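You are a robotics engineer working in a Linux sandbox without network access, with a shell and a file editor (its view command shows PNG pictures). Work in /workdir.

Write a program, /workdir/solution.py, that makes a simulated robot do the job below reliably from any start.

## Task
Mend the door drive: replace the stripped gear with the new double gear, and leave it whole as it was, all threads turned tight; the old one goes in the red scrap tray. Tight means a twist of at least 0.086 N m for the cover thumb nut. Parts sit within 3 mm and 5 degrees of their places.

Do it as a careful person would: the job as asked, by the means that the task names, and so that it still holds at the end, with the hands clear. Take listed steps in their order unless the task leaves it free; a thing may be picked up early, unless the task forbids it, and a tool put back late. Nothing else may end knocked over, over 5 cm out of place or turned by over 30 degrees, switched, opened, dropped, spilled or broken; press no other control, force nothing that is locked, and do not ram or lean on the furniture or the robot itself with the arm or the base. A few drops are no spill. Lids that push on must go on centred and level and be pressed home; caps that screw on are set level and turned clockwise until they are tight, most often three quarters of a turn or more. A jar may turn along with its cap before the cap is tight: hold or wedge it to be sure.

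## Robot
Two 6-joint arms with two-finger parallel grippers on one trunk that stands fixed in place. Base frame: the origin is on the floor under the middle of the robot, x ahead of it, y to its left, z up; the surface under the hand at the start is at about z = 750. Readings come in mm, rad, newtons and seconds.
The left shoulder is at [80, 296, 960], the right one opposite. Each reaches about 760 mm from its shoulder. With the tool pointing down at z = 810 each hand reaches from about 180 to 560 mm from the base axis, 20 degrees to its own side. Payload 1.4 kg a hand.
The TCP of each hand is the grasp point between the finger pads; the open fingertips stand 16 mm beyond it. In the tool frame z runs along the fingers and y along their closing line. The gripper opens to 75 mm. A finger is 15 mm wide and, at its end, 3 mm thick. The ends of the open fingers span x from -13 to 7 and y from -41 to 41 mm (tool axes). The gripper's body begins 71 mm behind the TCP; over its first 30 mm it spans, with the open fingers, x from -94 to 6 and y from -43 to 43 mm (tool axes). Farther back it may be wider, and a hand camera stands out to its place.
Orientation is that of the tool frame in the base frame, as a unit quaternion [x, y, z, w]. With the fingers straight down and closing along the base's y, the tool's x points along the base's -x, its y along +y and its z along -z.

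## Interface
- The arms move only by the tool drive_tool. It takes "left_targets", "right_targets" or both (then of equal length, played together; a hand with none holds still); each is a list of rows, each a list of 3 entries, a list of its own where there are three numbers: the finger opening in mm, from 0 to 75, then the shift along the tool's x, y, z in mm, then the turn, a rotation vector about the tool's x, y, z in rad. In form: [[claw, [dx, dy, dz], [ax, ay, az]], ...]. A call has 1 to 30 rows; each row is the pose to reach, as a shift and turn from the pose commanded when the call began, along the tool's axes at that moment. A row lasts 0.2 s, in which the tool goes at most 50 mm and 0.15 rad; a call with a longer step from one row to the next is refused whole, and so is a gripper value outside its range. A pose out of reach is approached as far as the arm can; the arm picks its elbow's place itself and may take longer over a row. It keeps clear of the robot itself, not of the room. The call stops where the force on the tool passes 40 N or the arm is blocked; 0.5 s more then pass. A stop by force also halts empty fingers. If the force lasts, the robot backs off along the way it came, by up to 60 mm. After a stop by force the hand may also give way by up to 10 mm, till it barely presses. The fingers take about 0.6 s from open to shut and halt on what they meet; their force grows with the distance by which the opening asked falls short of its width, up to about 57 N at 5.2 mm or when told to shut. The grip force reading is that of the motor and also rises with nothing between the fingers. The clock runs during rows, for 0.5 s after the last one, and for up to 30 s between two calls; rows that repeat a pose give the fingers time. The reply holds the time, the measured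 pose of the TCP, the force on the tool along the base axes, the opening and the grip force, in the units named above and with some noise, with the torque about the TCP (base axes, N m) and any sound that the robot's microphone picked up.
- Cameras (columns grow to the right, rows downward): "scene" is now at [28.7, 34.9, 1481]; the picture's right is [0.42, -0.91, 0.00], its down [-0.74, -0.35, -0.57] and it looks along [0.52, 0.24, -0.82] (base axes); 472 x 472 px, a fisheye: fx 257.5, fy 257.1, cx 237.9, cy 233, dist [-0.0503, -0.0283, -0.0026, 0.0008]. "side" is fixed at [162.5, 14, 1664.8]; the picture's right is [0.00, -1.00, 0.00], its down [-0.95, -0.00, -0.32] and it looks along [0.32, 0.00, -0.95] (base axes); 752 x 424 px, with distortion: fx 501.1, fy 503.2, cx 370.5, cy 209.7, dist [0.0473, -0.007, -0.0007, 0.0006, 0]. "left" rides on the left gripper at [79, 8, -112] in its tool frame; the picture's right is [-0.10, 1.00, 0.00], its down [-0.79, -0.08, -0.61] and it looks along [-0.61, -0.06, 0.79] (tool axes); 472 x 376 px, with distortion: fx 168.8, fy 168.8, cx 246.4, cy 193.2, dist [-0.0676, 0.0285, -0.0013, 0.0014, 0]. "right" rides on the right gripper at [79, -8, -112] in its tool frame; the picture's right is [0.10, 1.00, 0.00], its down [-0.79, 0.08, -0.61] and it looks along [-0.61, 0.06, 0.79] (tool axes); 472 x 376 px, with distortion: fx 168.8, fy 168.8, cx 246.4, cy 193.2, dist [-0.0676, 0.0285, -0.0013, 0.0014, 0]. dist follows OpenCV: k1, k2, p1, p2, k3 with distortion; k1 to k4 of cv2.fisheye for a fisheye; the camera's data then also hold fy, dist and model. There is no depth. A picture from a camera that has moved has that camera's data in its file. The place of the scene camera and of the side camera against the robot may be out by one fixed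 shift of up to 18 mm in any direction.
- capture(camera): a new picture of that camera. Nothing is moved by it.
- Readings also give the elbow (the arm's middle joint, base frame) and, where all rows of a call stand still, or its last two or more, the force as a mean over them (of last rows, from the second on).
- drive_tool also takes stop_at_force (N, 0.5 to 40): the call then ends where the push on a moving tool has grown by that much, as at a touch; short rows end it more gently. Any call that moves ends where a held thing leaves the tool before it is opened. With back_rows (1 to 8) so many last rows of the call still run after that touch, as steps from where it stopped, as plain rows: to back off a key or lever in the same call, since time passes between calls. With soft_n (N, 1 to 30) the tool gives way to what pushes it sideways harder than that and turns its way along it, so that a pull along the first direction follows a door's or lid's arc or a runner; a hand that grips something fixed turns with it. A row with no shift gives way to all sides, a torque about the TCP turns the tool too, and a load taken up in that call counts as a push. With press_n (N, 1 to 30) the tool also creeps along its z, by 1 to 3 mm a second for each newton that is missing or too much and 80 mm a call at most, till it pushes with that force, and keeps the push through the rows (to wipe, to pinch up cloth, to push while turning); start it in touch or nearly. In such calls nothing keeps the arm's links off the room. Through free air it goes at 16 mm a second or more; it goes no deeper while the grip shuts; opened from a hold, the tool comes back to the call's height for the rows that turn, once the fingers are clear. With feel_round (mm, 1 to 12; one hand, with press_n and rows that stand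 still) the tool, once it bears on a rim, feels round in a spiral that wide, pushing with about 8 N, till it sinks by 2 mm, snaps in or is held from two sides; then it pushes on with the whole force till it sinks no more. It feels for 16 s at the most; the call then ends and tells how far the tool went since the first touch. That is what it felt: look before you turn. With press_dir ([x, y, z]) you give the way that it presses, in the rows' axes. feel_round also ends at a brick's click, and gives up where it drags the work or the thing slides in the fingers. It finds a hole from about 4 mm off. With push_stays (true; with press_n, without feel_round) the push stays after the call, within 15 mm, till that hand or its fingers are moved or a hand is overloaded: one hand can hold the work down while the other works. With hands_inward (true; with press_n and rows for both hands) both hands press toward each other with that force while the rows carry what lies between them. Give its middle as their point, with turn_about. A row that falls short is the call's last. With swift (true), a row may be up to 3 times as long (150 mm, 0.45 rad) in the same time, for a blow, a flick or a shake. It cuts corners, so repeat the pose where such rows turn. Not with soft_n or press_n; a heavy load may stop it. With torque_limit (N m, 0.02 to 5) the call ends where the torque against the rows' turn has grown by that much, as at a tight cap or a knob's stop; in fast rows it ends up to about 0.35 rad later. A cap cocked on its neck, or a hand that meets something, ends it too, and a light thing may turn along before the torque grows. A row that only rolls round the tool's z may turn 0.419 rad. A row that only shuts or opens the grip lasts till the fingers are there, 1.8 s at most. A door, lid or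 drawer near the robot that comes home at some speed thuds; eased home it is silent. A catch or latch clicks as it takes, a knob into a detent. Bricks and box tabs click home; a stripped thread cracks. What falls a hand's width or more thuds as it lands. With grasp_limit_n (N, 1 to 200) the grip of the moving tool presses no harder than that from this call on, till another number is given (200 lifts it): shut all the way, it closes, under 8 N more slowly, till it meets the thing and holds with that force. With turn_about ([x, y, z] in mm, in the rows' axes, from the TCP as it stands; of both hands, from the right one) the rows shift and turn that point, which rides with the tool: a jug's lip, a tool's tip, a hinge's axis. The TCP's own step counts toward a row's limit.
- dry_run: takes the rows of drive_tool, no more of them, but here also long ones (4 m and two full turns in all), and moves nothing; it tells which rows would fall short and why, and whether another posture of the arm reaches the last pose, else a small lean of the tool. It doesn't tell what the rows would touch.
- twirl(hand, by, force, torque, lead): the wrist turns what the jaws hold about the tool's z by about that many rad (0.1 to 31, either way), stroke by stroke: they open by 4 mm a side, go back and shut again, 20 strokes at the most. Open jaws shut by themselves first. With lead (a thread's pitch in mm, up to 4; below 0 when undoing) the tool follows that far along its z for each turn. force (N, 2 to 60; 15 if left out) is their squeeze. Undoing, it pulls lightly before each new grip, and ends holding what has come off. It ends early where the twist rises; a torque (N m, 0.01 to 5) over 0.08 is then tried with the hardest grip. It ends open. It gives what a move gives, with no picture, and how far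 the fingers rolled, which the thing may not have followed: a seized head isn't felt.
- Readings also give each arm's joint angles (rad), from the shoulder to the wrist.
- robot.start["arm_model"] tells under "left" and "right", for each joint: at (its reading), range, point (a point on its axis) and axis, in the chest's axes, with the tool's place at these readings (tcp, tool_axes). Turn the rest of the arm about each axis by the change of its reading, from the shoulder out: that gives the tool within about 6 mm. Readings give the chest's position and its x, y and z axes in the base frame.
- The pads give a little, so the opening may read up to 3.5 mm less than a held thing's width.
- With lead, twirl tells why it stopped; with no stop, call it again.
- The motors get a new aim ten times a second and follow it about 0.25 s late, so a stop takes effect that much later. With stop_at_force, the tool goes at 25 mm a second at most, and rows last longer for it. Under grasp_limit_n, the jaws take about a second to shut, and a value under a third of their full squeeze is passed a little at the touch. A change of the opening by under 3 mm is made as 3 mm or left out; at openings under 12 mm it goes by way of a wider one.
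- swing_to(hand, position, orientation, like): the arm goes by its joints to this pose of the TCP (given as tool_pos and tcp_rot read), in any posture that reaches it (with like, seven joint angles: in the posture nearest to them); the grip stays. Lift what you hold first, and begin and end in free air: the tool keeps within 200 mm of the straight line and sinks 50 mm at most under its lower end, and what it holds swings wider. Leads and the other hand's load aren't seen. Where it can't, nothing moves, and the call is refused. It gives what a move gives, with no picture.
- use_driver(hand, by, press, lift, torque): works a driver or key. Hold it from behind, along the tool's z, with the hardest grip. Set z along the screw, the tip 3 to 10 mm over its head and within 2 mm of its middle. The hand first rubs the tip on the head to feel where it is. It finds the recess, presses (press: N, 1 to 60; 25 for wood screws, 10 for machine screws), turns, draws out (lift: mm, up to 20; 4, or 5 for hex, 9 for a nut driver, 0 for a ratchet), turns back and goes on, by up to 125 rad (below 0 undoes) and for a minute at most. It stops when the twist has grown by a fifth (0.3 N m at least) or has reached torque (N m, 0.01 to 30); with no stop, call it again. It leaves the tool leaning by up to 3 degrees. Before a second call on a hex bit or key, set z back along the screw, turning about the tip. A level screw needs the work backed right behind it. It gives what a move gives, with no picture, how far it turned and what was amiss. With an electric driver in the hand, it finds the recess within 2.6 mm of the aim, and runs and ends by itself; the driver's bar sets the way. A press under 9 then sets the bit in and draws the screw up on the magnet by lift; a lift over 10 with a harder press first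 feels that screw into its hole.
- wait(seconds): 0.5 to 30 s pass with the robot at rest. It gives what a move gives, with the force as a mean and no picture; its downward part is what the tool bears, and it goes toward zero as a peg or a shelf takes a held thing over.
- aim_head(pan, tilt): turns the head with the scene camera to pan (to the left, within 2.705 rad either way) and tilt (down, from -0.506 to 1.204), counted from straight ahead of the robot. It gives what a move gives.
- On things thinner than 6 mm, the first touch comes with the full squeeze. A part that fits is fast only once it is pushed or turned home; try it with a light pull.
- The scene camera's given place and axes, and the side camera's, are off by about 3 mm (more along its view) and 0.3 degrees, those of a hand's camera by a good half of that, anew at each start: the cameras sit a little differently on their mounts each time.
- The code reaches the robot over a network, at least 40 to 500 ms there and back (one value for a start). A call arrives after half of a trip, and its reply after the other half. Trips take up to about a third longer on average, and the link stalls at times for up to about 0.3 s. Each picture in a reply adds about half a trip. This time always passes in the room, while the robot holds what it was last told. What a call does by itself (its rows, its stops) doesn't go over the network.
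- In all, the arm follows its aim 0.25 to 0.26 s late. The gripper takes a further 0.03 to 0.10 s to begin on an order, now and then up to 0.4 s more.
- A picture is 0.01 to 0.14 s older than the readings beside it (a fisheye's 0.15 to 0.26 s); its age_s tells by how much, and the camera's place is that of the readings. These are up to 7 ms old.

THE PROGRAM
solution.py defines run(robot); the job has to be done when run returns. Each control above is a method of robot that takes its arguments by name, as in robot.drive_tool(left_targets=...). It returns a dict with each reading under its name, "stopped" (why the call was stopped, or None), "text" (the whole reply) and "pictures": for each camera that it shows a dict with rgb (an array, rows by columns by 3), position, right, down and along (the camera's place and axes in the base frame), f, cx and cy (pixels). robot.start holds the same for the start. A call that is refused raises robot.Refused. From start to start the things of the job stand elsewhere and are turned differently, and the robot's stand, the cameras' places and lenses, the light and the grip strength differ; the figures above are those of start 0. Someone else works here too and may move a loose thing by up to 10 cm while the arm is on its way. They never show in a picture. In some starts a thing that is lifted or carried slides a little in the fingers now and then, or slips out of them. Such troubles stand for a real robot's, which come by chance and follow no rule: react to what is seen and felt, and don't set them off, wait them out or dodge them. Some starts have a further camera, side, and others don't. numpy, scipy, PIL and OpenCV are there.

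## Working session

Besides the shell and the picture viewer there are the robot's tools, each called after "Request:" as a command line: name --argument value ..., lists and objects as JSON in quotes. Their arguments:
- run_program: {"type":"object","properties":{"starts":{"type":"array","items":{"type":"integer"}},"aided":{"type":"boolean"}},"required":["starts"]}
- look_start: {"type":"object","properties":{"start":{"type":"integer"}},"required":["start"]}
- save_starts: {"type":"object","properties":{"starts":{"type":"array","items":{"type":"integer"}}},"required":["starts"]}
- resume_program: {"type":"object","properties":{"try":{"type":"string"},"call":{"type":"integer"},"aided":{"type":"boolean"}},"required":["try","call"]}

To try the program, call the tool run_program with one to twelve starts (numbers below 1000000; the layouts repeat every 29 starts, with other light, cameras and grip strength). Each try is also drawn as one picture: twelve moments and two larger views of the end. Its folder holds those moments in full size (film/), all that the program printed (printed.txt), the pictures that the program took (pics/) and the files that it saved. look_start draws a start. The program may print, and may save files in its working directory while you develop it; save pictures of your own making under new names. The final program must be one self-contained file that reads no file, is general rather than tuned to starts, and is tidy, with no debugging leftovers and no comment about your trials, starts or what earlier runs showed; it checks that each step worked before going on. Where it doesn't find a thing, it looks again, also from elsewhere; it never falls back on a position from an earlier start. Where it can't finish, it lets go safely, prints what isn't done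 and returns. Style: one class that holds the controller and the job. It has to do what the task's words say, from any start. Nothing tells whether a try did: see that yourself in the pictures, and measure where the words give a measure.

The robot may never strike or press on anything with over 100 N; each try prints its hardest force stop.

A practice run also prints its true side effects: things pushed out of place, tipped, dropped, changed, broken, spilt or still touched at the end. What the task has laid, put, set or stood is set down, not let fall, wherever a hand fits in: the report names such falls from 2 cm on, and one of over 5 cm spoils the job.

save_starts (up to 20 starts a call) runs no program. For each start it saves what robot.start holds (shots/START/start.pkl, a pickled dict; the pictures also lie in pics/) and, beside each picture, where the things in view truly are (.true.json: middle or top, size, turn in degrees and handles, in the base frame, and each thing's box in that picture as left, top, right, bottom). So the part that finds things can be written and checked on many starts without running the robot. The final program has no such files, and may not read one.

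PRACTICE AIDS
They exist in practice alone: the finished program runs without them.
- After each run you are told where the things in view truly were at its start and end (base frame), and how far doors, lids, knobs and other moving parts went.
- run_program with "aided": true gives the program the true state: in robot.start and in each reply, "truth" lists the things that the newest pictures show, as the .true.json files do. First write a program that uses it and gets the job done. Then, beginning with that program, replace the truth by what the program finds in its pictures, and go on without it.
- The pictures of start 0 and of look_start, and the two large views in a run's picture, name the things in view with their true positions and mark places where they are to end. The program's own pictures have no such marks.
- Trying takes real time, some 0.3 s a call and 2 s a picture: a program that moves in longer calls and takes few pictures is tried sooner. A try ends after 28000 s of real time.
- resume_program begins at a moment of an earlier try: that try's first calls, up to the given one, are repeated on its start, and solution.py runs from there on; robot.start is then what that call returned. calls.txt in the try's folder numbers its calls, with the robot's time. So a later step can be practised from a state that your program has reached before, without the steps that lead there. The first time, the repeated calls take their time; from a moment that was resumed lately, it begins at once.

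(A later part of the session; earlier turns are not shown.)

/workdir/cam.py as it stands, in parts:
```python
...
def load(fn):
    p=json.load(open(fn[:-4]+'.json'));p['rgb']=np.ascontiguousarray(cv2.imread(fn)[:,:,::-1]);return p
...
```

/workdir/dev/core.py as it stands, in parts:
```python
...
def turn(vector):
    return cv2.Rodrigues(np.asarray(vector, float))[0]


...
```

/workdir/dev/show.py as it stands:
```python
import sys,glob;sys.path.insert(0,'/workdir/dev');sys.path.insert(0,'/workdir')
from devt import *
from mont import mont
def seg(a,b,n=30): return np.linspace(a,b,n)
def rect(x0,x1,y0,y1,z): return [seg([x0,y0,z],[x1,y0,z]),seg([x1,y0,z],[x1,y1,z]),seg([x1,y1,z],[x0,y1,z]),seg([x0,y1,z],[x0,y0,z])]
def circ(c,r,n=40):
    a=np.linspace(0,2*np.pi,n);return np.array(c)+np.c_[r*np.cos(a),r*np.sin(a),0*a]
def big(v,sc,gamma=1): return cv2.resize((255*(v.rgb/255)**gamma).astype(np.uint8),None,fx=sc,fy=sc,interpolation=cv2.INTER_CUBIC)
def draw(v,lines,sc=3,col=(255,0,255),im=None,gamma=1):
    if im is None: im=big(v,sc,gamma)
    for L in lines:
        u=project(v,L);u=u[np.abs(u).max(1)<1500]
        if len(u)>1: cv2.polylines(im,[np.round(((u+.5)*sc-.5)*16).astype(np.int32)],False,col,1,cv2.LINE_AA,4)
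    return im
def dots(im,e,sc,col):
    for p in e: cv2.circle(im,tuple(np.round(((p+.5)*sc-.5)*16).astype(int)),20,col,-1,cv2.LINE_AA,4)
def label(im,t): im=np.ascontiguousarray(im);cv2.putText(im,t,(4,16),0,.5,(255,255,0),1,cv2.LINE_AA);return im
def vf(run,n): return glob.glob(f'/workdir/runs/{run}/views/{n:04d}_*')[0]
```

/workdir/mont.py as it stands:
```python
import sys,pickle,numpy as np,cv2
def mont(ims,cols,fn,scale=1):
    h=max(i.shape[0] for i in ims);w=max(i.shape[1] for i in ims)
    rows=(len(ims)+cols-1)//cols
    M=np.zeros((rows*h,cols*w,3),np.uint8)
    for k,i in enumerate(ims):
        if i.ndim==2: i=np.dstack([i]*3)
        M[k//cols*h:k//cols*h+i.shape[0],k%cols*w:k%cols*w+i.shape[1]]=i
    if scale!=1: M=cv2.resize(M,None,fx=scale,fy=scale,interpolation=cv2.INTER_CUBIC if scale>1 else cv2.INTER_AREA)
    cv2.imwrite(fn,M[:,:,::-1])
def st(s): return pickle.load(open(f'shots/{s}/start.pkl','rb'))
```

View /workdir/v/a.png

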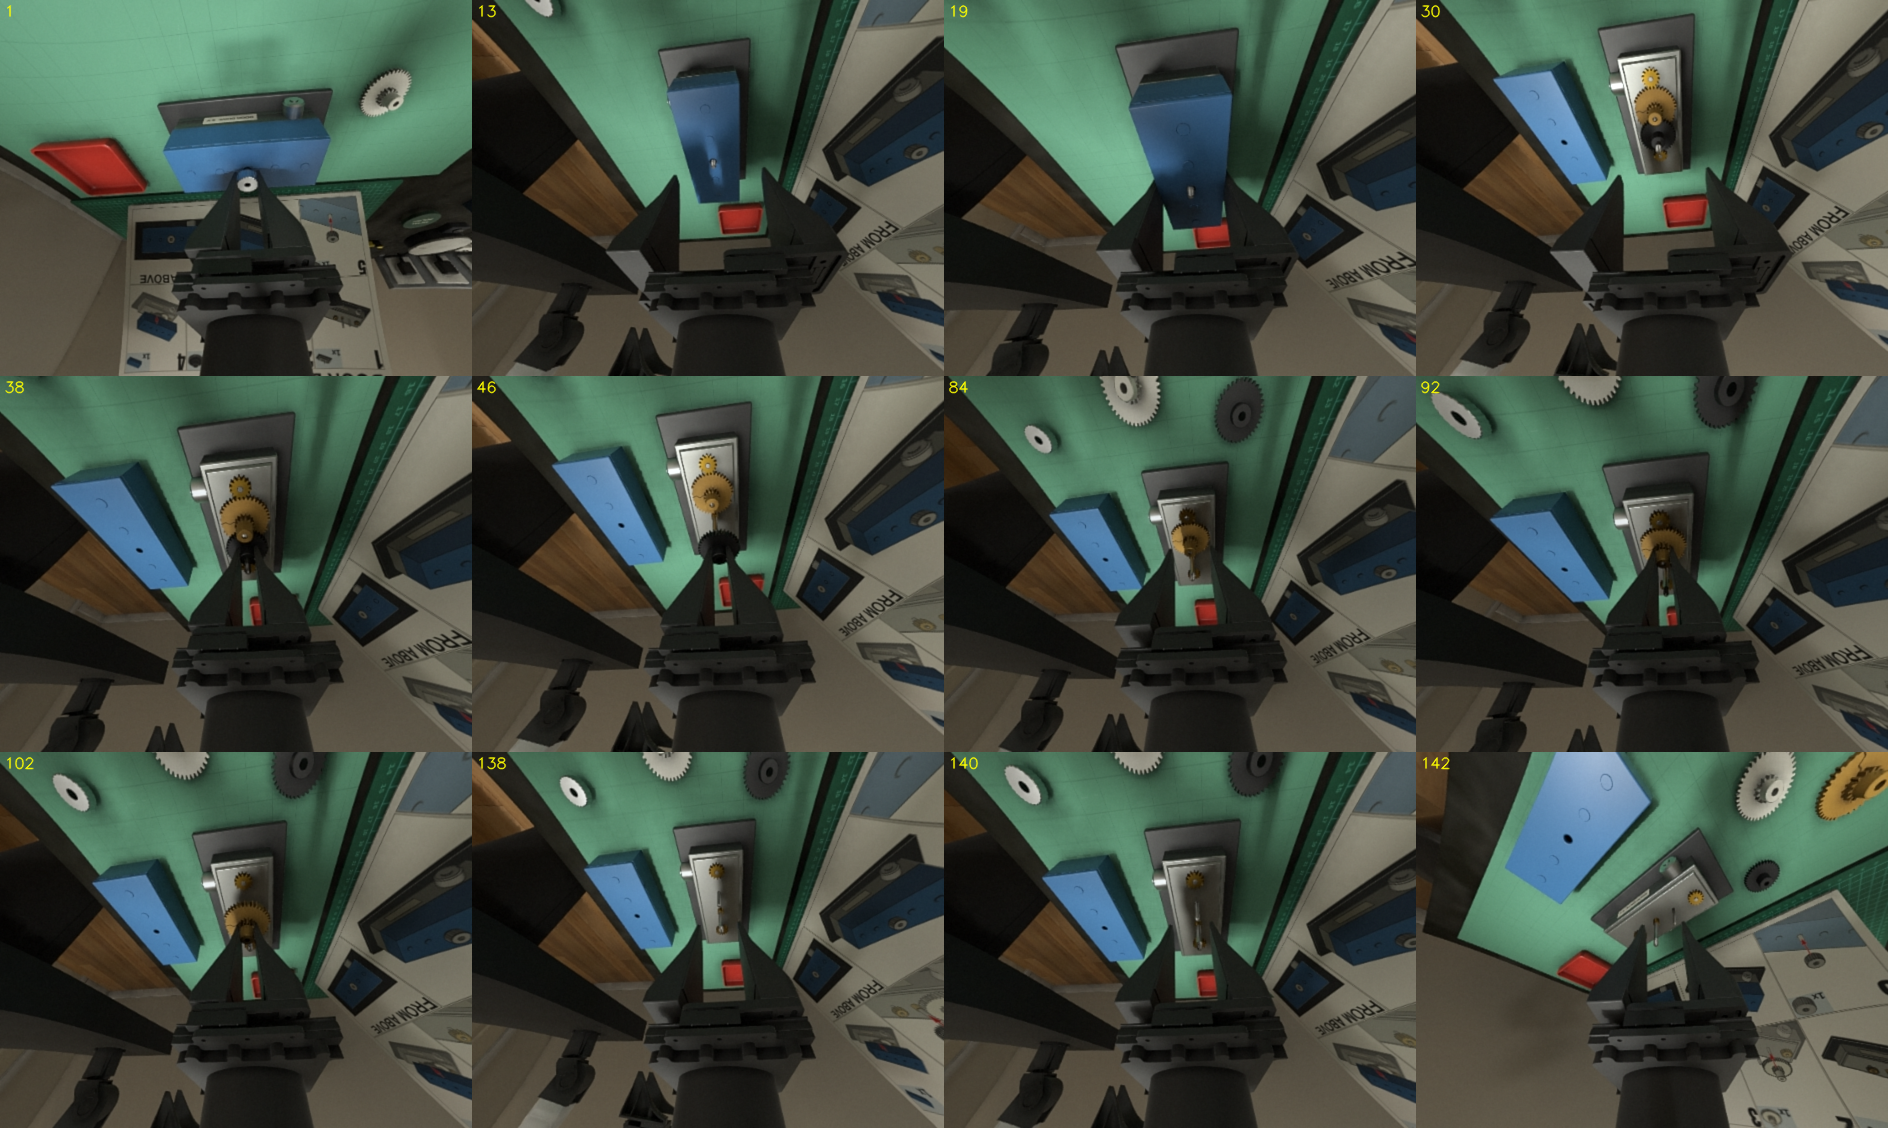

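```bash
cd /workdir; ls runs/007_start3 runs/011_start0; cat > s2.py <<'E'
import json,numpy as np,pickle,sys
sys.path.insert(0,'dev')
np.set_printoptions(precision=0,suppress=True,linewidth=200)
from core import turn
for s in range(32):
    T={}
    import glob
    for f in glob.glob(f'shots/{s}/pics/*.true.json'):
        for t in json.load(open(f))['things']: T[t['name']]=t
    d=T['door drive'];R=turn([0,0,np.radians(d['yaw'])]);o=np.array(d['centre']);o[2]=d['foot_top_z'][0]
    D=lambda n:(np.array(T[n]['centre'])-o)@R if n in T else None
    st=pickle.load(open(f'shots/{s}/start.pkl','rb'))
    print(s,o,d['yaw'],'board',D('drive board'),'tray',D('scrap tray'),'gear',D('double gear'),'L',np.array(st['left_tool_pos']),'R',np.array(st['right_tool_pos']),np.round(st['head pan, tilt'],2).tolist(),'side' in st['pictures'])
np.set_printoptions(precision=3)
print(st['arm_model']['left']['range']);print(st.keys())
E
python3 s2.py
```

```text
runs/007_start3:
calls.txt
film
film.png
pics
printed.txt
solution.py
state_off.pkl
state_u0.pkl
state_u1.pkl
state_u10.pkl
state_u11.pkl
state_u12.pkl
state_u13.pkl
state_u14.pkl
state_u15.pkl
state_u2.pkl
state_u3.pkl
state_u4.pkl
state_u5.pkl
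state_u6.pkl
state_u7.pkl
state_u8.pkl
state_u9.pkl
views

runs/011_start0:
calls.txt
film
film.png
log.pkl
pics
printed.txt
solution.py
times.txt
views
0 [442.  74. 758.] -45.0 board [ -0. -30.  -4.] tray [205.  33.   9.] gear [-201.   55.   12.] L [ 312.  244. 1012.] R [270. -48. 985.] [0.44, 0.96] True
1 [371.  74. 758.] -45.0 board [ -0. -30.  -4.] tray [205.  33.   9.] gear [-227.   88.   12.] L [324. 227. 985.] R [268. -56. 986.] [-0.13, 0.81] True
2 [371.  74. 758.] -45.0 board [ -0. -30.  -4.] tray [205.  33.   9.] gear [-184.   18.   12.] L [ 290.  169. 1018.] R [ 268.  -57. 1007.] [0.14, 0.88] True
3 [465.  40. 758.] -90.0 board [ -0. -30.  -4.] tray [205.  32.   9.] gear [-140.  -32.   12.] L [302. 146. 986.] R [ 302. -138.  986.] [-0.33, 1.2] True
4 [442.   4. 758.] -45.0 board [  1. -30.  -4.] tray [206.  32.   9.] gear [-146.   85.   12.] L [291. 164. 985.] R [260. -83. 985.] [0.44, 0.99] True
5 [477.  39. 758.] -45.0 board [ -0. -30.  -4.] tray None gear [-199.   15.   12.] L [ 301.  143. 1029.] R [ 252. -101. 1018.] [-0.39, 0.78] True
6 [477. 110. 758.] -45.0 board [ -0. -30.  -4.] tray [205.  33.   9.] gear [-216.    6.   12.] L [319. 232. 985.] R [265. -71. 985.] [0.8, 0.85] True
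7 [442.   4. 758.] -45.0 board [  1. -30.  -4.] tray [206.  32.   9.] gear [-183.   35.   12.] L [ 291.  163. 1019.] R [ 300. -151. 1025.] [0.04, 1.2] True
8 [371.  74. 758.] -45.0 board [ -0. -30.  -4.] tray [205.  33.   9.] gear [-156.   15.   12.] L [323. 227. 986.] R [269. -54. 985.] [0.18, 0.89] True
9 [442.  74. 758.] -45.0 board [ -0. -30.  -4.] tray [205.  33.   9.] gear [-50. -83.  12.] L [ 238.  130. 1033.] R [268. -56. 985.] [0.69, 1.12] True
10 [407.  39. 758.] -45.0 board [ -1. -30.  -4.] tray [204.  32.   9.] gear [-20. -89.  12.] L [303. 144. 987.] R [ 308. -130.  985.] [0.54, 0.74] True
11 [442.  74. 758.] -45.0 board [ -0. -30.  -4.] tray [205.  33.   9.] gear [-248.   29.   12.] L [ 303.  252. 1022.] R [268. -44. 986.] [-0.31, 1.18] True
12 [442.  74. 758.] -45.0 board [ -0. -30.  -4.] tray [205.  33.   9.] gear [-209.  -37.   12.] L [ 316.  238. 1024.] R [ 271.  -42. 1011.] [-0.38, 1.01] True
13 [442.   4. 758.] -45.0 board [  1. -30.  -4.] tray [206.  32.   9.] gear [-107.   74.   12.] L [301. 146. 986.] R [ 255. -101. 1014.] [-0.27, 1.2] True
14 [442.   4. 758.] -45.0 board [  1. -30.  -4.] tray [206.  32.   9.] gear [-168.   86.   12.] L [308. 129. 986.] R [ 300. -140.  986.] [0.03, 1.08] True
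15 [477.  39. 758.] -45.0 board [ -0. -30.  -4.] tray None gear [-223.  -12.   12.] L [295. 153. 985.] R [ 266.  -70. 1011.] [0.06, 1.2] True
16 [515.  90. 758.] -90.0 board [ -0. -30.  -4.] tray [205.  32.   9.] gear [ 2. 87. 12.] L [287. 172. 985.] R [267. -62. 985.] [-0.14, 0.87] True
17 [371.  74. 758.] -45.0 board [ -0. -30.  -4.] tray [205.  33.   9.] gear [-176.  -54.   12.] L [319. 234. 985.] R [269. -44. 986.] [0.05, 1.2] True
18 [477. 110. 758.] -45.0 board [  1. -30.  -4.] tray None gear [ 1. 91. 12.] L [301. 248. 985.] R [ 266.  -67. 1006.] [-0.01, 1.06] True
19 [415. -10. 758.] -90.0 board [ -0. -30.  -4.] tray [205.  32.   9.] gear [-212.   -3.   12.] L [314. 115. 986.] R [ 312. -120.  986.] [0.1, 0.9] True
20 [371.  74. 758.] -45.0 board [ -0. -30.  -4.] tray [205.  33.   9.] gear [-195.  -41.   12.] L [ 313.  244. 1026.] R [270. -35. 986.] [0.65, 0.96] True
21 [442.   4. 758.] -45.0 board [  1. -30.  -4.] tray [206.  32.   9.] gear [-250.   33.   12.] L [290. 167. 982.] R [ 261.  -86. 1018.] [0.14, 0.98] True
22 [415. -10. 758.] -90.0 board [ -0. -30.  -4.] tray [205.  32.   9.] gear [-228.   16.   12.] L [300. 146. 986.] R [ 254. -100. 1030.] [-0.42, 0.76] True
23 [442.  74. 758.] -45.0 board [ -0. -30.  -4.] tray [205.  33.   9.] gear [-127.   58.   12.] L [324. 226. 985.] R [268. -46. 986.] [-0.32, 0.74] True
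24 [477.  39. 758.] -45.0 board [ -0. -30.  -4.] tray [205.  33.   9.] gear [-247.   45.   12.] L [290. 164. 986.] R [269. -54. 986.] [-0.04, 0.72] True
25 [442.   4. 758.] -45.0 board [  1. -30.  -4.] tray [206.  32.   9.] gear [-216.   70.   12.] L [290. 164. 986.] R [ 300. -146. 1018.] [-0.22, 1.2] True
26 [515.  90. 758.] -90.0 board [ -0. -30.  -4.] tray [205.  32.   9.] gear [ 32. -76.  12.] L [ 281.  180. 1028.] R [264. -75. 986.] [0.2, 1.13] True
27 [442.   4. 758.] -45.0 board [  1. -30.  -4.] tray [206.  32.   9.] gear [-196.  -42.   12.] L [ 253.  106. 1015.] R [ 314. -105.  985.] [0.22, 1.2] True
28 [442.  74. 758.] -45.0 board [ -0. -30.  -4.] tray [205.  33.   9.] gear [-142.  -56.   12.] L [ 285.  177. 1022.] R [ 266.  -66. 1008.] [0.68, 0.77] True
29 [442.  74. 758.] -45.0 board [ -0. -30.  -4.] tray [205.  33.   9.] gear [-201.   55.   12.] L [346. 248. 985.] R [270. -38. 986.] [0.75, 1.18] True
30 [371.  74. 758.] -45.0 board [ -0. -30.  -4.] tray [205.  33.   9.] gear [-227.   88.   12.] L [330. 216. 986.] R [271. -41. 986.] [0.46, 0.86] True
31 [371.  74. 758.] -45.0 board [ -0. -30.  -4.] tray [205.  33.   9.] gear [-184.   18.   12.] L [325. 227. 986.] R [266. -68. 985.] [-0.22, 0.92] True
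[[-2.58309, 3.01942], [-1.53589, 2.05949], [0.0, 0.0], [0.03491, 3.05433], [-1.53589, 1.53589], [0.03491, 3.10669], [-2.05949, 2.05949]]
dict_keys(['stopped', 'text', 'time_s', 'left_tool_pos', 'left_tcp_rot', 'left_contact_force', 'left_ft_torque', 'left_opening', 'left_finger_force', 'left_joint angles', 'left_elbow', 'right_tool_pos', 'right_tcp_rot', 'right_contact_force', 'right_ft_torque', 'right_opening', 'right_finger_force', 'right_joint angles', 'right_elbow', 'chest position', 'chest axes', 'head pan, tilt', 'pictures', 'arm_model'])
```

```bash
cd /workdir; head -c 3000 runs/007_start3/printed.txt; echo; sed -n 1,12p runs/007_start3/calls.txt | cut -c1-400; cat feas2.py
```

```text
pull [-0.2   0.28  1.29] [-1.2, 1.2, -3.9] cover thumb nut: [ 0.  0. 74.] yaw -14.0 tilt 0
5 back at [-9.6   5.25 85.49] surprise [-5.    3.92  0.22] [-0.21  0.21  0.11] share 0.66 open 37.8 cover thumb nut: [ 0.  0. 74.] yaw -15.0 tilt 0
SAVED u0 at call 9
pull [-0.39 -0.21  1.22] [-5.1, 4.6, -6.8] cover thumb nut: [ 0.  0. 75.] yaw 95.0 tilt 0
14 back at [-3.4   0.98 86.32] surprise [-0.05 -0.44 -0.26] [-0.05 -0.16 -0.06] share 0.65 open 37.8 cover thumb nut: [ 0.  0. 75.] yaw 95.0 tilt 0
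SAVED u1 at call 17
pull [ 0.08 -0.15  1.43] [-1.1, 1.6, -4.2] cover thumb nut: [ 0.  0. 75.] yaw -155.0 tilt 0
22 back at [-3.45  2.33 87.08] surprise [0.3  0.22 0.18] [0.05 0.03 0.07] share 0.73 open 37.8 cover thumb nut: [ 0.  0. 75.] yaw -155.0 tilt 0
SAVED u2 at call 26
pull [-0.12  0.27  1.71] [4.0, -1.9, -4.2] cover thumb nut: [ 0.  0. 75.] yaw -44.0 tilt 0
31 back at [-5.31  1.17 85.65] surprise [-0.47  0.27 -0.4 ] [-0.14  0.   -0.06] share 0.67 open 37.8 cover thumb nut: [ 0.  0. 75.] yaw -44.0 tilt 0
SAVED u3 at call 35
pull [0.   0.19 1.18] [-3.0, 4.0, -5.0] cover thumb nut: [ 0.  0. 75.] yaw 68.0 tilt 0
40 back at [-3.36  1.75 86.82] surprise [-0.01 -0.36 -0.05] [-0.07  0.12  0.02] share 0.68 open 37.4 cover thumb nut: [ 0.  0. 75.] yaw 68.0 tilt 0
SAVED u4 at call 43
pull [-0.5  -0.12  1.23] [-4.0, 3.9, -5.3] cover thumb nut: [ 0.  0. 76.] yaw 180.0 tilt 0
48 back at [-4.05  2.24 87.46] surprise [-0.09  0.93 -0.4 ] [-0.03 -0.09  0.05] share 0.67 open 38.1 cover thumb nut: [ 0.  0. 76.] yaw 180.0 tilt 0
SAVED u5 at call 51
pull [-0.12  0.06  1.33] [-4.5, 3.5, -4.2] cover thumb nut: [ 0.  0. 76.] yaw -71.0 tilt 0
56 back at [-4.37  0.66 88.31] surprise [ 0.1  -0.38  0.09] [ 0.03  0.14 -0.03] share 0.65 open 38.1 cover thumb nut: [ 0.  0. 76.] yaw -71.0 tilt 0
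SAVED u6 at call 60
pull [-0.1   0.08  1.49] [-0.9, 2.4, -4.6] cover thumb nut: [ 0.  0. 76.] yaw 38.0 tilt 0
65 back at [-4.24  0.3  87.38] surprise [-0.2   0.03  0.08] [-0.04  0.    0.05] share 0.66 open 38.1 cover thumb nut: [ 0.  0. 76.] yaw 38.0 tilt 0
SAVED u7 at call 69
pull [-0.19  0.22  1.28] [-1.7, 1.8, -3.0] cover thumb nut: [-0. -1. 76.] yaw 146.0 tilt 0
74 back at [-3.64  0.06 86.69] surprise [ 0.59 -0.37 -0.07] [ 0.02  0.09 -0.1 ] share 0.66 open 38.1 cover thumb nut: [-0. -1. 76.] yaw 147.0 tilt 0
SAVED u8 at call 78
pull [-0.02 -0.25  1.14] [-7.0, 5.6, -7.0] cover thumb nut: [-0. -1. 77.] yaw -105.0 tilt 0
83 back at [-4.99  2.45 87.9 ] surprise [-0.29  1.63 -0.22] [-0.27 -0.21  0.02] share 0.68 open 38.1 cover thumb nut: [-0. -1. 77.] yaw -105.0 tilt 0
SAVED u9 at call 87
pull [0.11 0.2  1.37] [-1.4, 1.5, -3.8] cover thumb nut: [-0. -1. 77.] yaw 3.0 tilt 0
92 back at [-4.52  0.15 88.14] surprise [-0.   -0.45 -0.23] [-0.04  0.05 -0.09] share 0.69 open 38.1 cover thumb nut: [-0. -1. 77.] yaw 3.0 tilt 0
SAVED u10 at call 95
pull [-0.4   0.07  1.41] [-5.1, 4.0, -5.4] cover thumb nut: [-0. -1. 77.] yaw 110.0 tilt 0
100 back at [-4.52  0.8  88.82] surprise [-0.48  0.04  0.12] [-0.1  
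1 2.6 s drive_tool
2 8.0 s drive_tool
3 8.1 s capture
4 9.8 s drive_tool
5 10.8 s drive_tool
6 11.8 s drive_tool
7 12.8 s drive_tool
8 12.8 s capture
9 13.9 s drive_tool
10 14.8 s drive_tool
11 15.8 s drive_tool
12 16.8 s drive_tool
import sys,json;sys.path.insert(0,'dev')
from show import *
from mont import st
from types import SimpleNamespace as NS
seen=set()
for s in range(32):
    t={x['name']:x for x in json.load(open(f'shots/{s}/pics/000_scene.true.json'))['things']}
    if 'drive cover' not in t: print(s,'no cover');continue
    d=t['drive cover'];key=(tuple(d['centre']),d['yaw'])
    if key in seen: continue
    seen.add(key);c=Ctl(NS(start=st(s)));c.set_frame([*d['centre'][:2],758],np.radians(d['yaw']));L=c.arms['left']
    rad=np.arctan2(-L.points[0][1],-L.points[0][0]);o=''
    for lean in(10,12,15,18):
        ok=[]
        for h in np.arange(-2,2.01,.05):
            R=hand_axes(rad+h,np.radians(lean));q,m=inverse(L,[0,0,84]-R@[-2,0,10],R,[.5,.7,1.2,1,1.5,h])
            if m<.1 and q[2]>.55 and q[3]<1.46 and abs(q[5])<1.95: ok.append(h)
        o+=f' | {lean}: {min(ok):.2f}..{max(ok):.2f} n{len(ok)}' if ok else ' | none'
    print(s,key,'rad %.2f'%rad,'dist %.0f'%np.hypot(*L.points[0][:2]),o)
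```

```bash
cd /workdir; cat runs/007_start3/solution.py; cat runs/010_start3/solution.py; cut -c1-230 runs/010_start3/printed.txt | head -90
```

```text
import sys;sys.path.insert(0,'/workdir/dev')
from devt import *
def run(robot):
    robot=Rec(robot);c=restore(Ctl,robot,'/workdir/runs/005_start3/state_t3.pkl');L=c.arms['left'];Rr=c.arms['right']
    def look(tag,**k):
        a=c.pose(L);v=c.look(L,**k);b=c.pose(L);keep(c,v,tag)
        print(robot.n,tag,'at',b[0],'surprise',b[0]-a[0],ang(b[1],a[1]),'share %.2f'%v.share,'open',L.opening,tr(c,'cover thumb nut'));return v
    lean=np.radians(12)
    base=L.points[0];rad=np.arctan2(-base[1],-base[0])
    G=np.array([-2,0,10.]);N=np.array([0,0,75.5])
    def at(h,dz=0): R=hand_axes(h,lean);return N+[0,0,dz]-R@G,R
    h0,h1=rad-1.3,rad+0.6
    off1=L.offset.copy();off0=None
    for k in range(16):
        z0=c.pose(L)[0][2]
        p,R=c.pose(L);c.follow(L,[(p+[0,0,3],R),(p+[0,0,6],R)],learn=False);print('pull',c.pose(L)[0]-p,c.reply['left_contact_force'],tr(c,'cover thumb nut'))
        if c.pose(L)[0][2]-z0>3:
            look('pulled');
            if robot.truth['cover thumb nut']['centre'][2]-758>N[2]+0.5: break
        c.follow(L,[(p,R)],learn=False)
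        N[2]=robot.truth['cover thumb nut']['centre'][2]-758+2
        c.grip(L,38);L.lead=np.array([-JOINT_FRICTION,JOINT_FRICTION])*.8
        if off0 is not None: L.offset=off0
        c.follow(L,[at(h) for h in np.linspace(h1,h0,15)[1:]]);look('back');c.move(L,*at(h0),within=1.5,tries=2);off0=L.offset.copy()
        c.grip(L,0,grasp_limit_n=30)
        c.follow(L,[at(h) for h in np.linspace(h0,h1,15)[1:]],learn=False);L.offset=off1
        save(c,f'u{k}')
    save(c,'off')
import sys;sys.path.insert(0,'/workdir/dev')
from exp import *
def run(robot):
    robot=Rec(robot);c=restore(Exp,robot,'/workdir/runs/007_start3/state_off.pkl');L=c.arms['left']
    c.things={n:make_thing(n,p) for n,p in (('board',[0,0,0]),('drive',[0,0,0]),('works',[0,0,0]),('tray',[205,62,0]),('cover',[0,0,33]),('nut',[0,0,71.5]),('new gear',[-140,-32,0]),('old gear',[-25,0,36]),('output gear',[0,0,43]))}
    c.see('start','nut');c.take(L,'nut');c.lift(24,8)
    c.put([-120,-115],40,80)
    c.move(L,*c.at([-60,0,120]),within=9,tries=1)
    c.pick('cover',19,75,20,above=40);c.lift(56,8);c.put([10,-108],75,80)
    c.move(L,*c.at([0,0,100]),within=9,tries=1);c.see('open')
    save(c,'open')
    def insert(name,xy,top,seat,off,feel):
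        c.say('---- insert',name,off)
        goal=np.array(xy,float)+off
        c.move(L,*c.carry(L,[*goal,top+17]),within=9,tries=1);c.see('ins')
        for z in (11,6,2,-3,-7):
            c.follow(L,[c.carry(L,[*goal,top+z])]);c.see('ins %d'%z)
        if L.held.p[2]>top-3 and feel:
            R=c.pose(L)[1];s=c.send(L,[L.aim]*2,press_n=8,feel_round=4,press_dir=(R.T@-UP).tolist());L.sent,L.aim=L.read,L.q.copy();c.see('felt')
        if L.held.p[2]<top-3:
            c.move(L,*c.carry(L,[*xy,seat+4]),tries=1,speed=5);c.see('deep')
            c.move(L,*c.carry(L,[*xy,seat-2]),tries=1,speed=3);c.see('seat')
        c.lift(top+8-L.held.p[2]);c.see('out')
    c.pick('output gear',14,32,57,above=35);c.lift(44);c.see('up')
    insert('output gear',[0,0],76,43,[0,0],True)
    insert('output gear',[0,0],76,43,[0,1.8],True)
    c.put([-120,45],32,85)
    c.move(L,*c.at([-25,0,100]),within=9,tries=1);c.see('one')
    c.pick('old gear',20,32,57,above=25);c.lift(36);c.see('up')
    insert('old gear',[-25,0],60,36,[0,0],True)
    insert('old gear',[-25,0],60,36,[1.8,0],True)
    c.put([-200,20],32,85)
    for N,h in (([-25,0,100],0),([-25,0,75],0),([-25,-10,90],1.0)):
        c.move(L,*c.at(N,h),within=9,tries=1);c.see('bare')
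    save(c,'bare')
1 start at [ 1.19 -6.46 88.44] surp [ 0.53 -0.18 -1.37] sh 0.98 op 16.4 nut est [ 0.   0.  71.5] true [ 1.  -1.  71.5] yaw -70.0 tilt 0 F [-2.8, 2.6, 0.7]
5 over at [-116.77 -122.55   30.01] surp [ 1.94 -0.66 -0.56] sh 0.90 op 16.4 nut est [-117.91 -116.33   12.97] true [-118.  -119.    13.5] yaw -70.0 tilt 1 F [-0.2, -0.5, 1.7]
7 down at [-117.93 -121.61   17.42] surp [0.32 0.15 0.74] sh 0.95 op 16.4 nut est [-119.06 -115.29    0.42] true [-119.  -118.     0.5] yaw -70.0 tilt 1 F [0.8, -0.3, 4.8]
10 left at [-119.15 -119.31  103.64] surp [-2.38 -1.07 -4.96] sh 0.87 op 40.2 nut est [-119.  -118.    -0.5] true [-119.  -118.    -0.5] yaw -72.0 tilt 0 F [1.4, -0.1, -2.5]
13 above cover at [ -7.86   6.75 107.37] surp [-3.09  6.32  5.26] sh 0.79 op 74.9 cover est [ 0.  0. 33.] true [ 1. -2. 33.] yaw -90.0 tilt 0 F [-4.2, 3.3, -0.9]
15 near cover at [-7.27 -4.83 72.23] surp [-2.8  -3.41 -0.48] sh 1.00 op 74.9 cover est [ 0.  0. 33.] true [ 1. -2. 33.] yaw -90.0 tilt 0 F [5.9, -2.4, -0.1]
17 at cover at [-3.01  1.09 64.31] surp [0.48 0.05 1.71] sh 0.81 op 74.9 cover est [ 0.  0. 33.] true [ 1. -2. 33.] yaw -90.0 tilt 0 F [-4.6, 3.4, -0.6]
19 grip cover at [-0.97  0.28 63.93] surp [ 0.01 -0.55 -0.23] sh 0.87 op 53.9 cover est [ 0.  0. 33.] true [ 1. -0. 33.] yaw -90.0 tilt 0 F [1.2, -0.8, 1.8]
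23 over at [   8.25 -109.42   42.44] surp [-0.72 -0.09 -1.76] sh 0.64 op 53.9 cover est [   8.95 -111.57   11.57] true [   3. -112.   11.] yaw -90.0 tilt 0 F [-1.2, 1.4, 1.2]
25 down at [  11.75 -110.94   32.88] surp [ 3.42 -2.17  0.1 ] sh 0.74 op 53.9 cover est [  12.88 -111.26    1.95] true [   2. -112.    2.] yaw -90.0 tilt 3 F [3.3, -2.3, 0.1]
28 left at [   3.91 -109.99  118.99] surp [-9.18 -1.08 -4.3 ] sh 0.84 op 74.9 cover est [   2. -112.    0.] true [   2. -112.    0.] yaw -89.0 tilt 0 F [0.2, 1.2, -2.5]
30 open at [  4.86   2.93 113.98] surp [8.27 2.08 3.09] sh 0.92 op 74.9  F [-6.5, 4.1, -2.1]
SAVED open at call 30
32 above output gear at [-5.32 -0.76 97.23] surp [-2.01 -1.74 -0.84] sh 0.89 op 54.9 output gear est [ 0.  0. 43.] true [ 1. -1. 43.] yaw -90.0 tilt 0 F [-3.0, 2.2, -1.2]
34 near output gear at [-3.9   1.38 81.37] surp [-1.66  0.96  1.29] sh 0.84 op 31.8 output gear est [ 0.  0. 43.] true [ 1. -1. 43.] yaw -90.0 tilt 0 F [-0.1, 1.4, 0.6]
36 at output gear at [-4.7   0.84 66.38] surp [-0.4  -0.4   0.09] sh 0.90 op 31.8 output gear est [ 0.  0. 43.] true [ 1. -1. 43.] yaw -90.0 tilt 2 F [0.9, 0.1, 1.0]
38 grip output gear at [-4.45 -0.55 66.64] surp [ 0.07 -0.06  0.33] sh 0.85 op 12.2 output gear est [ 0.  0. 43.] true [ 1. -1. 43.] yaw -90.0 tilt 1 F [2.0, -0.7, 3.3]
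40 up at [ -3.76   0.23 109.76] surp [ 1.17  1.01 -2.07] sh 0.86 op 12.2 output gear est [ 0.67  0.71 86.11] true [ 1. -0. 86.] yaw -90.0 tilt 1 F [0.6, 0.6, -3.2]
40 ---- insert output gear [0, 0]
42 ins at [ -4.48  -0.89 117.04] surp [-0.19  0.08 -0.24] sh 0.85 op 12.2 output gear est [-0.05 -0.39 93.4 ] true [ 1. -2. 93.] yaw -90.0 tilt 1 F [0.1, 0.8, -1.5]
44 ins 11 at [ -4.91  -1.1  107.15] surp [-0.03 -0.1   1.35] sh 0.86 op 12.2 output gear est [-0.51 -0.54 83.5 ] true [-0. -2. 83.] yaw -90.0 tilt 1 F [-2.9, 2.9, 0.1]
46 ins 6 at [ -2.2    2.32 108.96] surp [-0.04  0.19 -0.14] sh 0.87 op 12.2 output gear est [ 2.41  3.14 85.35] true [ 3.  2. 85.] yaw -90.0 tilt 2 F [-5.4, 3.5, -1.1]
48 ins 2 at [ -4.15  -0.55 101.88] surp [ 1.7  -1.74  0.3 ] sh 0.84 op 12.2 output gear est [ 0.28 -0.03 78.23] true [ 1. -1. 78.] yaw -91.0 tilt 1 F [1.1, -0.7, 1.2]
50 ins -3 at [-4.56 -1.09 96.8 ] surp [-0.01 -0.07  0.24] sh 0.86 op 12.2 output gear est [-0.13 -0.55 73.16] true [ 1. -1. 73.] yaw -91.0 tilt 1 F [0.4, -0.9, 1.4]
52 ins -7 at [-4.36 -0.6  94.18] surp [-0.23 -0.06  0.14] sh 0.85 op 12.2 output gear est [ 0.09 -0.04 70.54] true [ 1. -1. 70.] yaw -91.0 tilt 1 F [-0.5, -0.1, 1.1]
54 deep at [-4.66 -0.53 73.97] surp [-0.44 -0.45  0.33] sh 0.86 op 12.2 output gear est [-0.09  0.13 50.35] true [ 1. -1. 50.] yaw -91.0 tilt 2 F [-1.0, -0.6, 2.6]
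56 seat at [-4.62 -0.46 66.7 ] surp [-1.58  1.1   0.52] sh 0.86 op 12.2 output gear est [-0.12  0.1  43.06] true [ 1. -1. 43.] yaw -91.0 tilt 1 F [-4.0, 2.7, 2.3]
58 out at [ -4.95  -1.35 101.97] surp [ 1.14  0.35 -2.26] sh 0.88 op 12.2 output gear est [-0.6 -1.  78.3] true [-0. -2. 78.] yaw -91.0 tilt 1 F [0.4, 0.3, -2.3]
58 ---- insert output gear [0, 1.8]
60 ins at [ -2.69   2.26 119.16] surp [ 1.97 -0.53 -0.17] sh 0.90 op 12.2 output gear est [ 1.88  2.93 95.55] true [ 2.  2. 96.] yaw -91.0 tilt 2 F [-1.9, -0.2, -1.4]
62 ins 11 at [ -4.27   1.26 111.75] surp [-0.02  0.05  1.51] sh 0.84 op 12.2 output gear est [ 0.12  1.79 88.09] true [ 1.  1. 88.] yaw -91.0 tilt 1 F [-4.0, 0.5, 1.6]
64 ins 6 at [ -5.06   1.52 105.16] surp [-0.4  -0.06  0.07] sh 0.87 op 12.2 output gear est [-0.66  1.96 81.5 ] true [ 0.  1. 82.] yaw -91.0 tilt 1 F [-0.5, -0.8, 2.0]
66 ins 2 at [ -4.87   1.07 101.32] surp [-0.88  0.1  -0.91] sh 0.85 op 12.2 output gear est [-0.44  1.48 77.67] true [ 0.  0. 78.] yaw -91.0 tilt 1 F [4.8, -3.8, -0.1]
68 ins -3 at [-4.98  0.89 99.73] surp [ 0.37 -0.64  0.15] sh 0.84 op 12.2 output gear est [-0.45  1.51 76.11] true [ 0.  0. 76.] yaw -91.0 tilt 2 F [-0.7, 0.2, 1.7]
70 ins -7 at [-5.01  0.88 99.76] surp [-0.99  0.58  1.45] sh 0.86 op 12.2 output gear est [-0.47  1.53 76.14] true [ 0.  1. 76.] yaw -91.0 tilt 2 F [0.8, -0.5, 5.8]
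   TEXT 71 the left tool went since the first touch: [0.1, 0.3, 0.0]
72 felt at [-5.48  0.85 99.72] surp [ 1.25 -1.51  1.12] sh 0.84 op 12.2 output gear est [-0.66  1.61 76.16] true [ 0.  1. 76.] yaw -91.0 tilt 2 F [1.0, -1.6, 12.7]
74 out at [-5.49  0.9  99.73] surp [-0.    0.26 -0.81] sh 0.85 op 12.2 output gear est [-0.67  1.65 76.16] true [ 0.  1. 76.] yaw -91.0 tilt 2 F [-1.2, -0.5, 7.8]
77 over at [-121.87   47.92   23.46] surp [ 3.99 -0.24  2.1 ] sh 0.79 op 12.2 output gear est [-117.75   48.33   -0.25] true [-117.   48.    1.] yaw -91.0 tilt 2 F [3.3, -2.2, 9.0]
79 down at [-122.15   47.83   23.62] surp [-0.19 -0.02  0.37] sh 0.81 op 12.2 output gear est [-117.94   48.47   -0.06] true [-117.   48.    1.] yaw -91.0 tilt 2 F [2.4, -2.8, 10.5]
82 left at [-124.02   55.19   91.26] surp [-0.97  0.93 -3.11] sh 0.93 op 32.5 output gear est [-117.   47.    0.] true [-117.   47.    0.] yaw -91.0 tilt 0 F [-1.1, -0.1, -2.2]
84 one at [-40.69   2.06  87.11] surp [-5.18  1.41 -1.43] sh 0.81 op 32.5  F [-3.5, 1.5, -2.1]
86 above old gear at [-30.74  -2.28  70.86] surp [-1.52 -0.38  0.08] sh 0.81 op 32.5 old gear est [-25.   0.  36.] true [-24.    0.   35.5] yaw -90.0 tilt 0 F [6.0, -3.0, 0.5]
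88 near old gear at [-28.52  -0.12  73.19] surp [ 0.64 -0.14  0.42] sh 0.81 op 32.5 old gear est [-25.   0.  36.] true [-24.    0.   35.5] yaw -90.0 tilt 0 F [0.1, 2.6, -0.7]
90 at old gear at [-28.42   0.59  59.56] surp [-0.22 -0.06  2.33] sh 0.84 op 32.5 old gear est [-25.   0.  36.] true [-24.    0.   35.5] yaw -90.0 tilt 0 F [0.7, -0.5, 8.1]
92 grip old gear at [-27.91  -0.49  59.79] surp [0.18 0.18 0.19] sh 0.81 op 11.5 old gear est [-25.   0.  36.] true [-24.    0.   35.5] yaw -90.0 tilt 0 F [0.3, -0.4, 8.4]
94 up at [-27.8   -0.46  86.34] surp [ 0.57  0.12 -3.43] sh 0.84 op 11.5 old gear est [-24.93  -0.05  62.55] true [-24.   -1.   62.5] yaw -91.0 tilt 0 F [-0.4, 0.1, -2.8]
94 ---- insert old gear [0, 0]
96 ins at [-28.37  -1.57  98.61] surp [ 0.09  0.21 -0.37] sh 0.85 op 11.5 old gear est [-25.5   -1.19  74.82] true [-25.   -2.   74.5] yaw -91.0 tilt 0 F [-0.2, 0.0, -1.5]
98 ins 11 at [-28.28  -1.05  84.8 ] surp [ 0.3  -0.01  2.31] sh 0.84 op 11.5 old gear est [-25.43  -0.65  61.01] true [-25.   -1.   61.5] yaw -91.0 tilt 1 F [0.1, 0.0, 2.9]
100 ins 6 at [-27.88  -2.37  87.35] surp [-0.67  0.03 -2.04] sh 0.85 op 11.5 old gear est [-24.97  -2.16  63.56] true [-24.   -3.   63.5] yaw -91.0 tilt 1 F [-1.6, 1.1, -3.0]
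102 ins 2 at [-28.32  -0.87  83.7 ] surp [-0.02 -0.38  0.4 ] sh 0.84 op 11.5 old gear est [-25.39  -0.27  59.92] true [-25.   -1.   59.5] yaw -91.0 tilt 1 F [4.4, -2.2, -0.4]
104 ins -3 at [-27.77  -0.44  80.1 ] surp [-0.03  0.52  1.2 ] sh 0.84 op 11.5 old gear est [-25.    -0.15  56.29] true [-24.   -1.   56.5] yaw -91.0 tilt 0 F [-5.1, 3.6, -0.1]
106 ins -7 at [-28.06  -1.    72.19] surp [ 1.57 -1.53 -0.95] sh 0.84 op 11.5 old gear est [-25.19  -0.55  48.39] true [-24.   -1.   48.5] yaw -91.0 tilt 1 F [5.1, -3.4, -1.0]
108 deep at [-27.93  -0.99  60.67] surp [0.22 0.09 1.25] sh 0.81 op 11.5 old gear est [-25.08  -0.67  36.88] true [-24.   -1.   36.5] yaw -91.0 tilt 1 F [-1.1, 0.3, 1.9]
110 seat at [-27.72  -0.43  59.97] surp [-0.03 -0.6  -0.71] sh 0.83 op 11.5 old gear est [-24.75  -0.02  36.19] true [-24.    0.   36.5] yaw -91.0 tilt 1 F [5.4, -2.8, -0.3]
112 out at [-26.46   1.53  88.94] surp [ 0.13  1.11 -0.76] sh 0.87 op 11.5 old gear est [-23.34   2.1   65.19] true [-23.    2.   65.5] yaw -91.0 tilt 1 F [-4.6, 1.6, -2.7]
112 ---- insert old gear [1.8, 0]
114 ins at [-27.33  -0.09 101.05] surp [-1.62  1.08 -0.66] sh 0.86 op 11.5 old gear est [-24.29   0.42  77.28] true [-24.    0.   77.5] yaw -91.0 tilt 1 F [1.1, 1.0, -1.4]
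116 ins 11 at [-26.77  -1.4   92.42] surp [-0.46 -0.03  1.46] sh 0.87 op 11.5 old gear est [-23.78  -0.88  68.65] true [-23.   -1.   68.5] yaw -91.0 tilt 1 F [1.3, -0.6, 1.2]
118 ins 6 at [-24.88   1.44  91.69] surp [0.74 0.56 0.04] sh 0.85 op 11.5 old gear est [-21.99   1.78  67.9 ] true [-22.    1.   68.5] yaw -91.0 tilt 1 F [-6.8, 4.5, -1.1]
120 ins 2 at [-25.24  -0.05  85.65] surp [-0.79 -0.49 -0.75] sh 0.85 op 11.5 old gear est [-22.28   0.54  61.87] true [-22.    0.   62.5] yaw -91.0 tilt 1 F [6.0, -2.4, 1.1]
122 ins -3 at [-25.27  -0.1   85.68] surp [ 1.58 -1.18  1.36] sh 0.85 op 11.5 old gear est [-22.29   0.5   61.91] true [-22.    0.   62.5] yaw -91.0 tilt 1 F [2.6, -2.0, 5.7]
124 ins -7 at [-25.26  -0.09  85.67] surp [ 0.79 -0.29  0.59] sh 0.85 op 11.5 old gear est [-22.28   0.51  61.89] true [-22.    0.   62.5] yaw -91.0 tilt 1 F [0.2, -0.6, 6.7]
   TEXT 125 the left tool went since the first touch: [-0.2, -0.1, 0.1]
126 felt at [-25.25  -0.47  85.72] surp [-1.3   0.23  0.87] sh 0.85 op 11.5 old gear est [-21.99   1.11  62.03] true [-22.    0.   62.5] yaw -92.0 tilt 3 F [-7.1, 4.1, 9.6]
128 out at [-27.91  -5.52  92.89] surp [-0.58  0.21 -2.51] sh 0.87 op 11.5 old gear est [-24.98  -4.57  69.12] true [-24.   -5.   69.5] yaw -92.0 tilt 1 F [-3.9, 1.7, -1.2]
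131 over at [-203.16    6.83   30.29] surp [1.17 0.31 1.51] sh 0.73 op 11.5 old gear est [-200.26    5.99    6.51] true [-194.     6.     6.5] yaw -91.0 tilt 4 F [0.2, -0.9, 1.8]
133 down at [-203.87    4.69   24.48] surp [ 0.06 -0.27  0.77] sh 0.74 op 11.5 old gear est [-201.04    3.58    0.7 ] true [-195.     4.     1.5] yaw -91.0 tilt 4 F [-2.6, -0.4, 6.1]
136 left at [-197.61   10.46  110.75] surp [ 6.31  2.63 -4.8 ] sh 0.90 op 32.5 old gear est [-194.    12.    -0.5] true [-194.    13.    -0.5] yaw -92.0 tilt 0 F [-0.2, 0.0, -2.0]
138 bare at [-33.6   -0.22 112.4 ] surp [-8.06  2.68  2.92] sh 0.83 op 32.5  F [-4.8, 2.8, -0.8]
140 bare at [-27.98  -6.33  83.61] surp [-1.   -0.82  0.74] sh 0.81 op 32.5  F [0.0, -0.1, 1.7]
142 bare at [-23.66 -22.3   93.07] surp [ 3.83 -4.95 -1.81] sh 0.93 op 32.5  F [3.7, -1.7, -0.9]
SAVED bare at call 142
```

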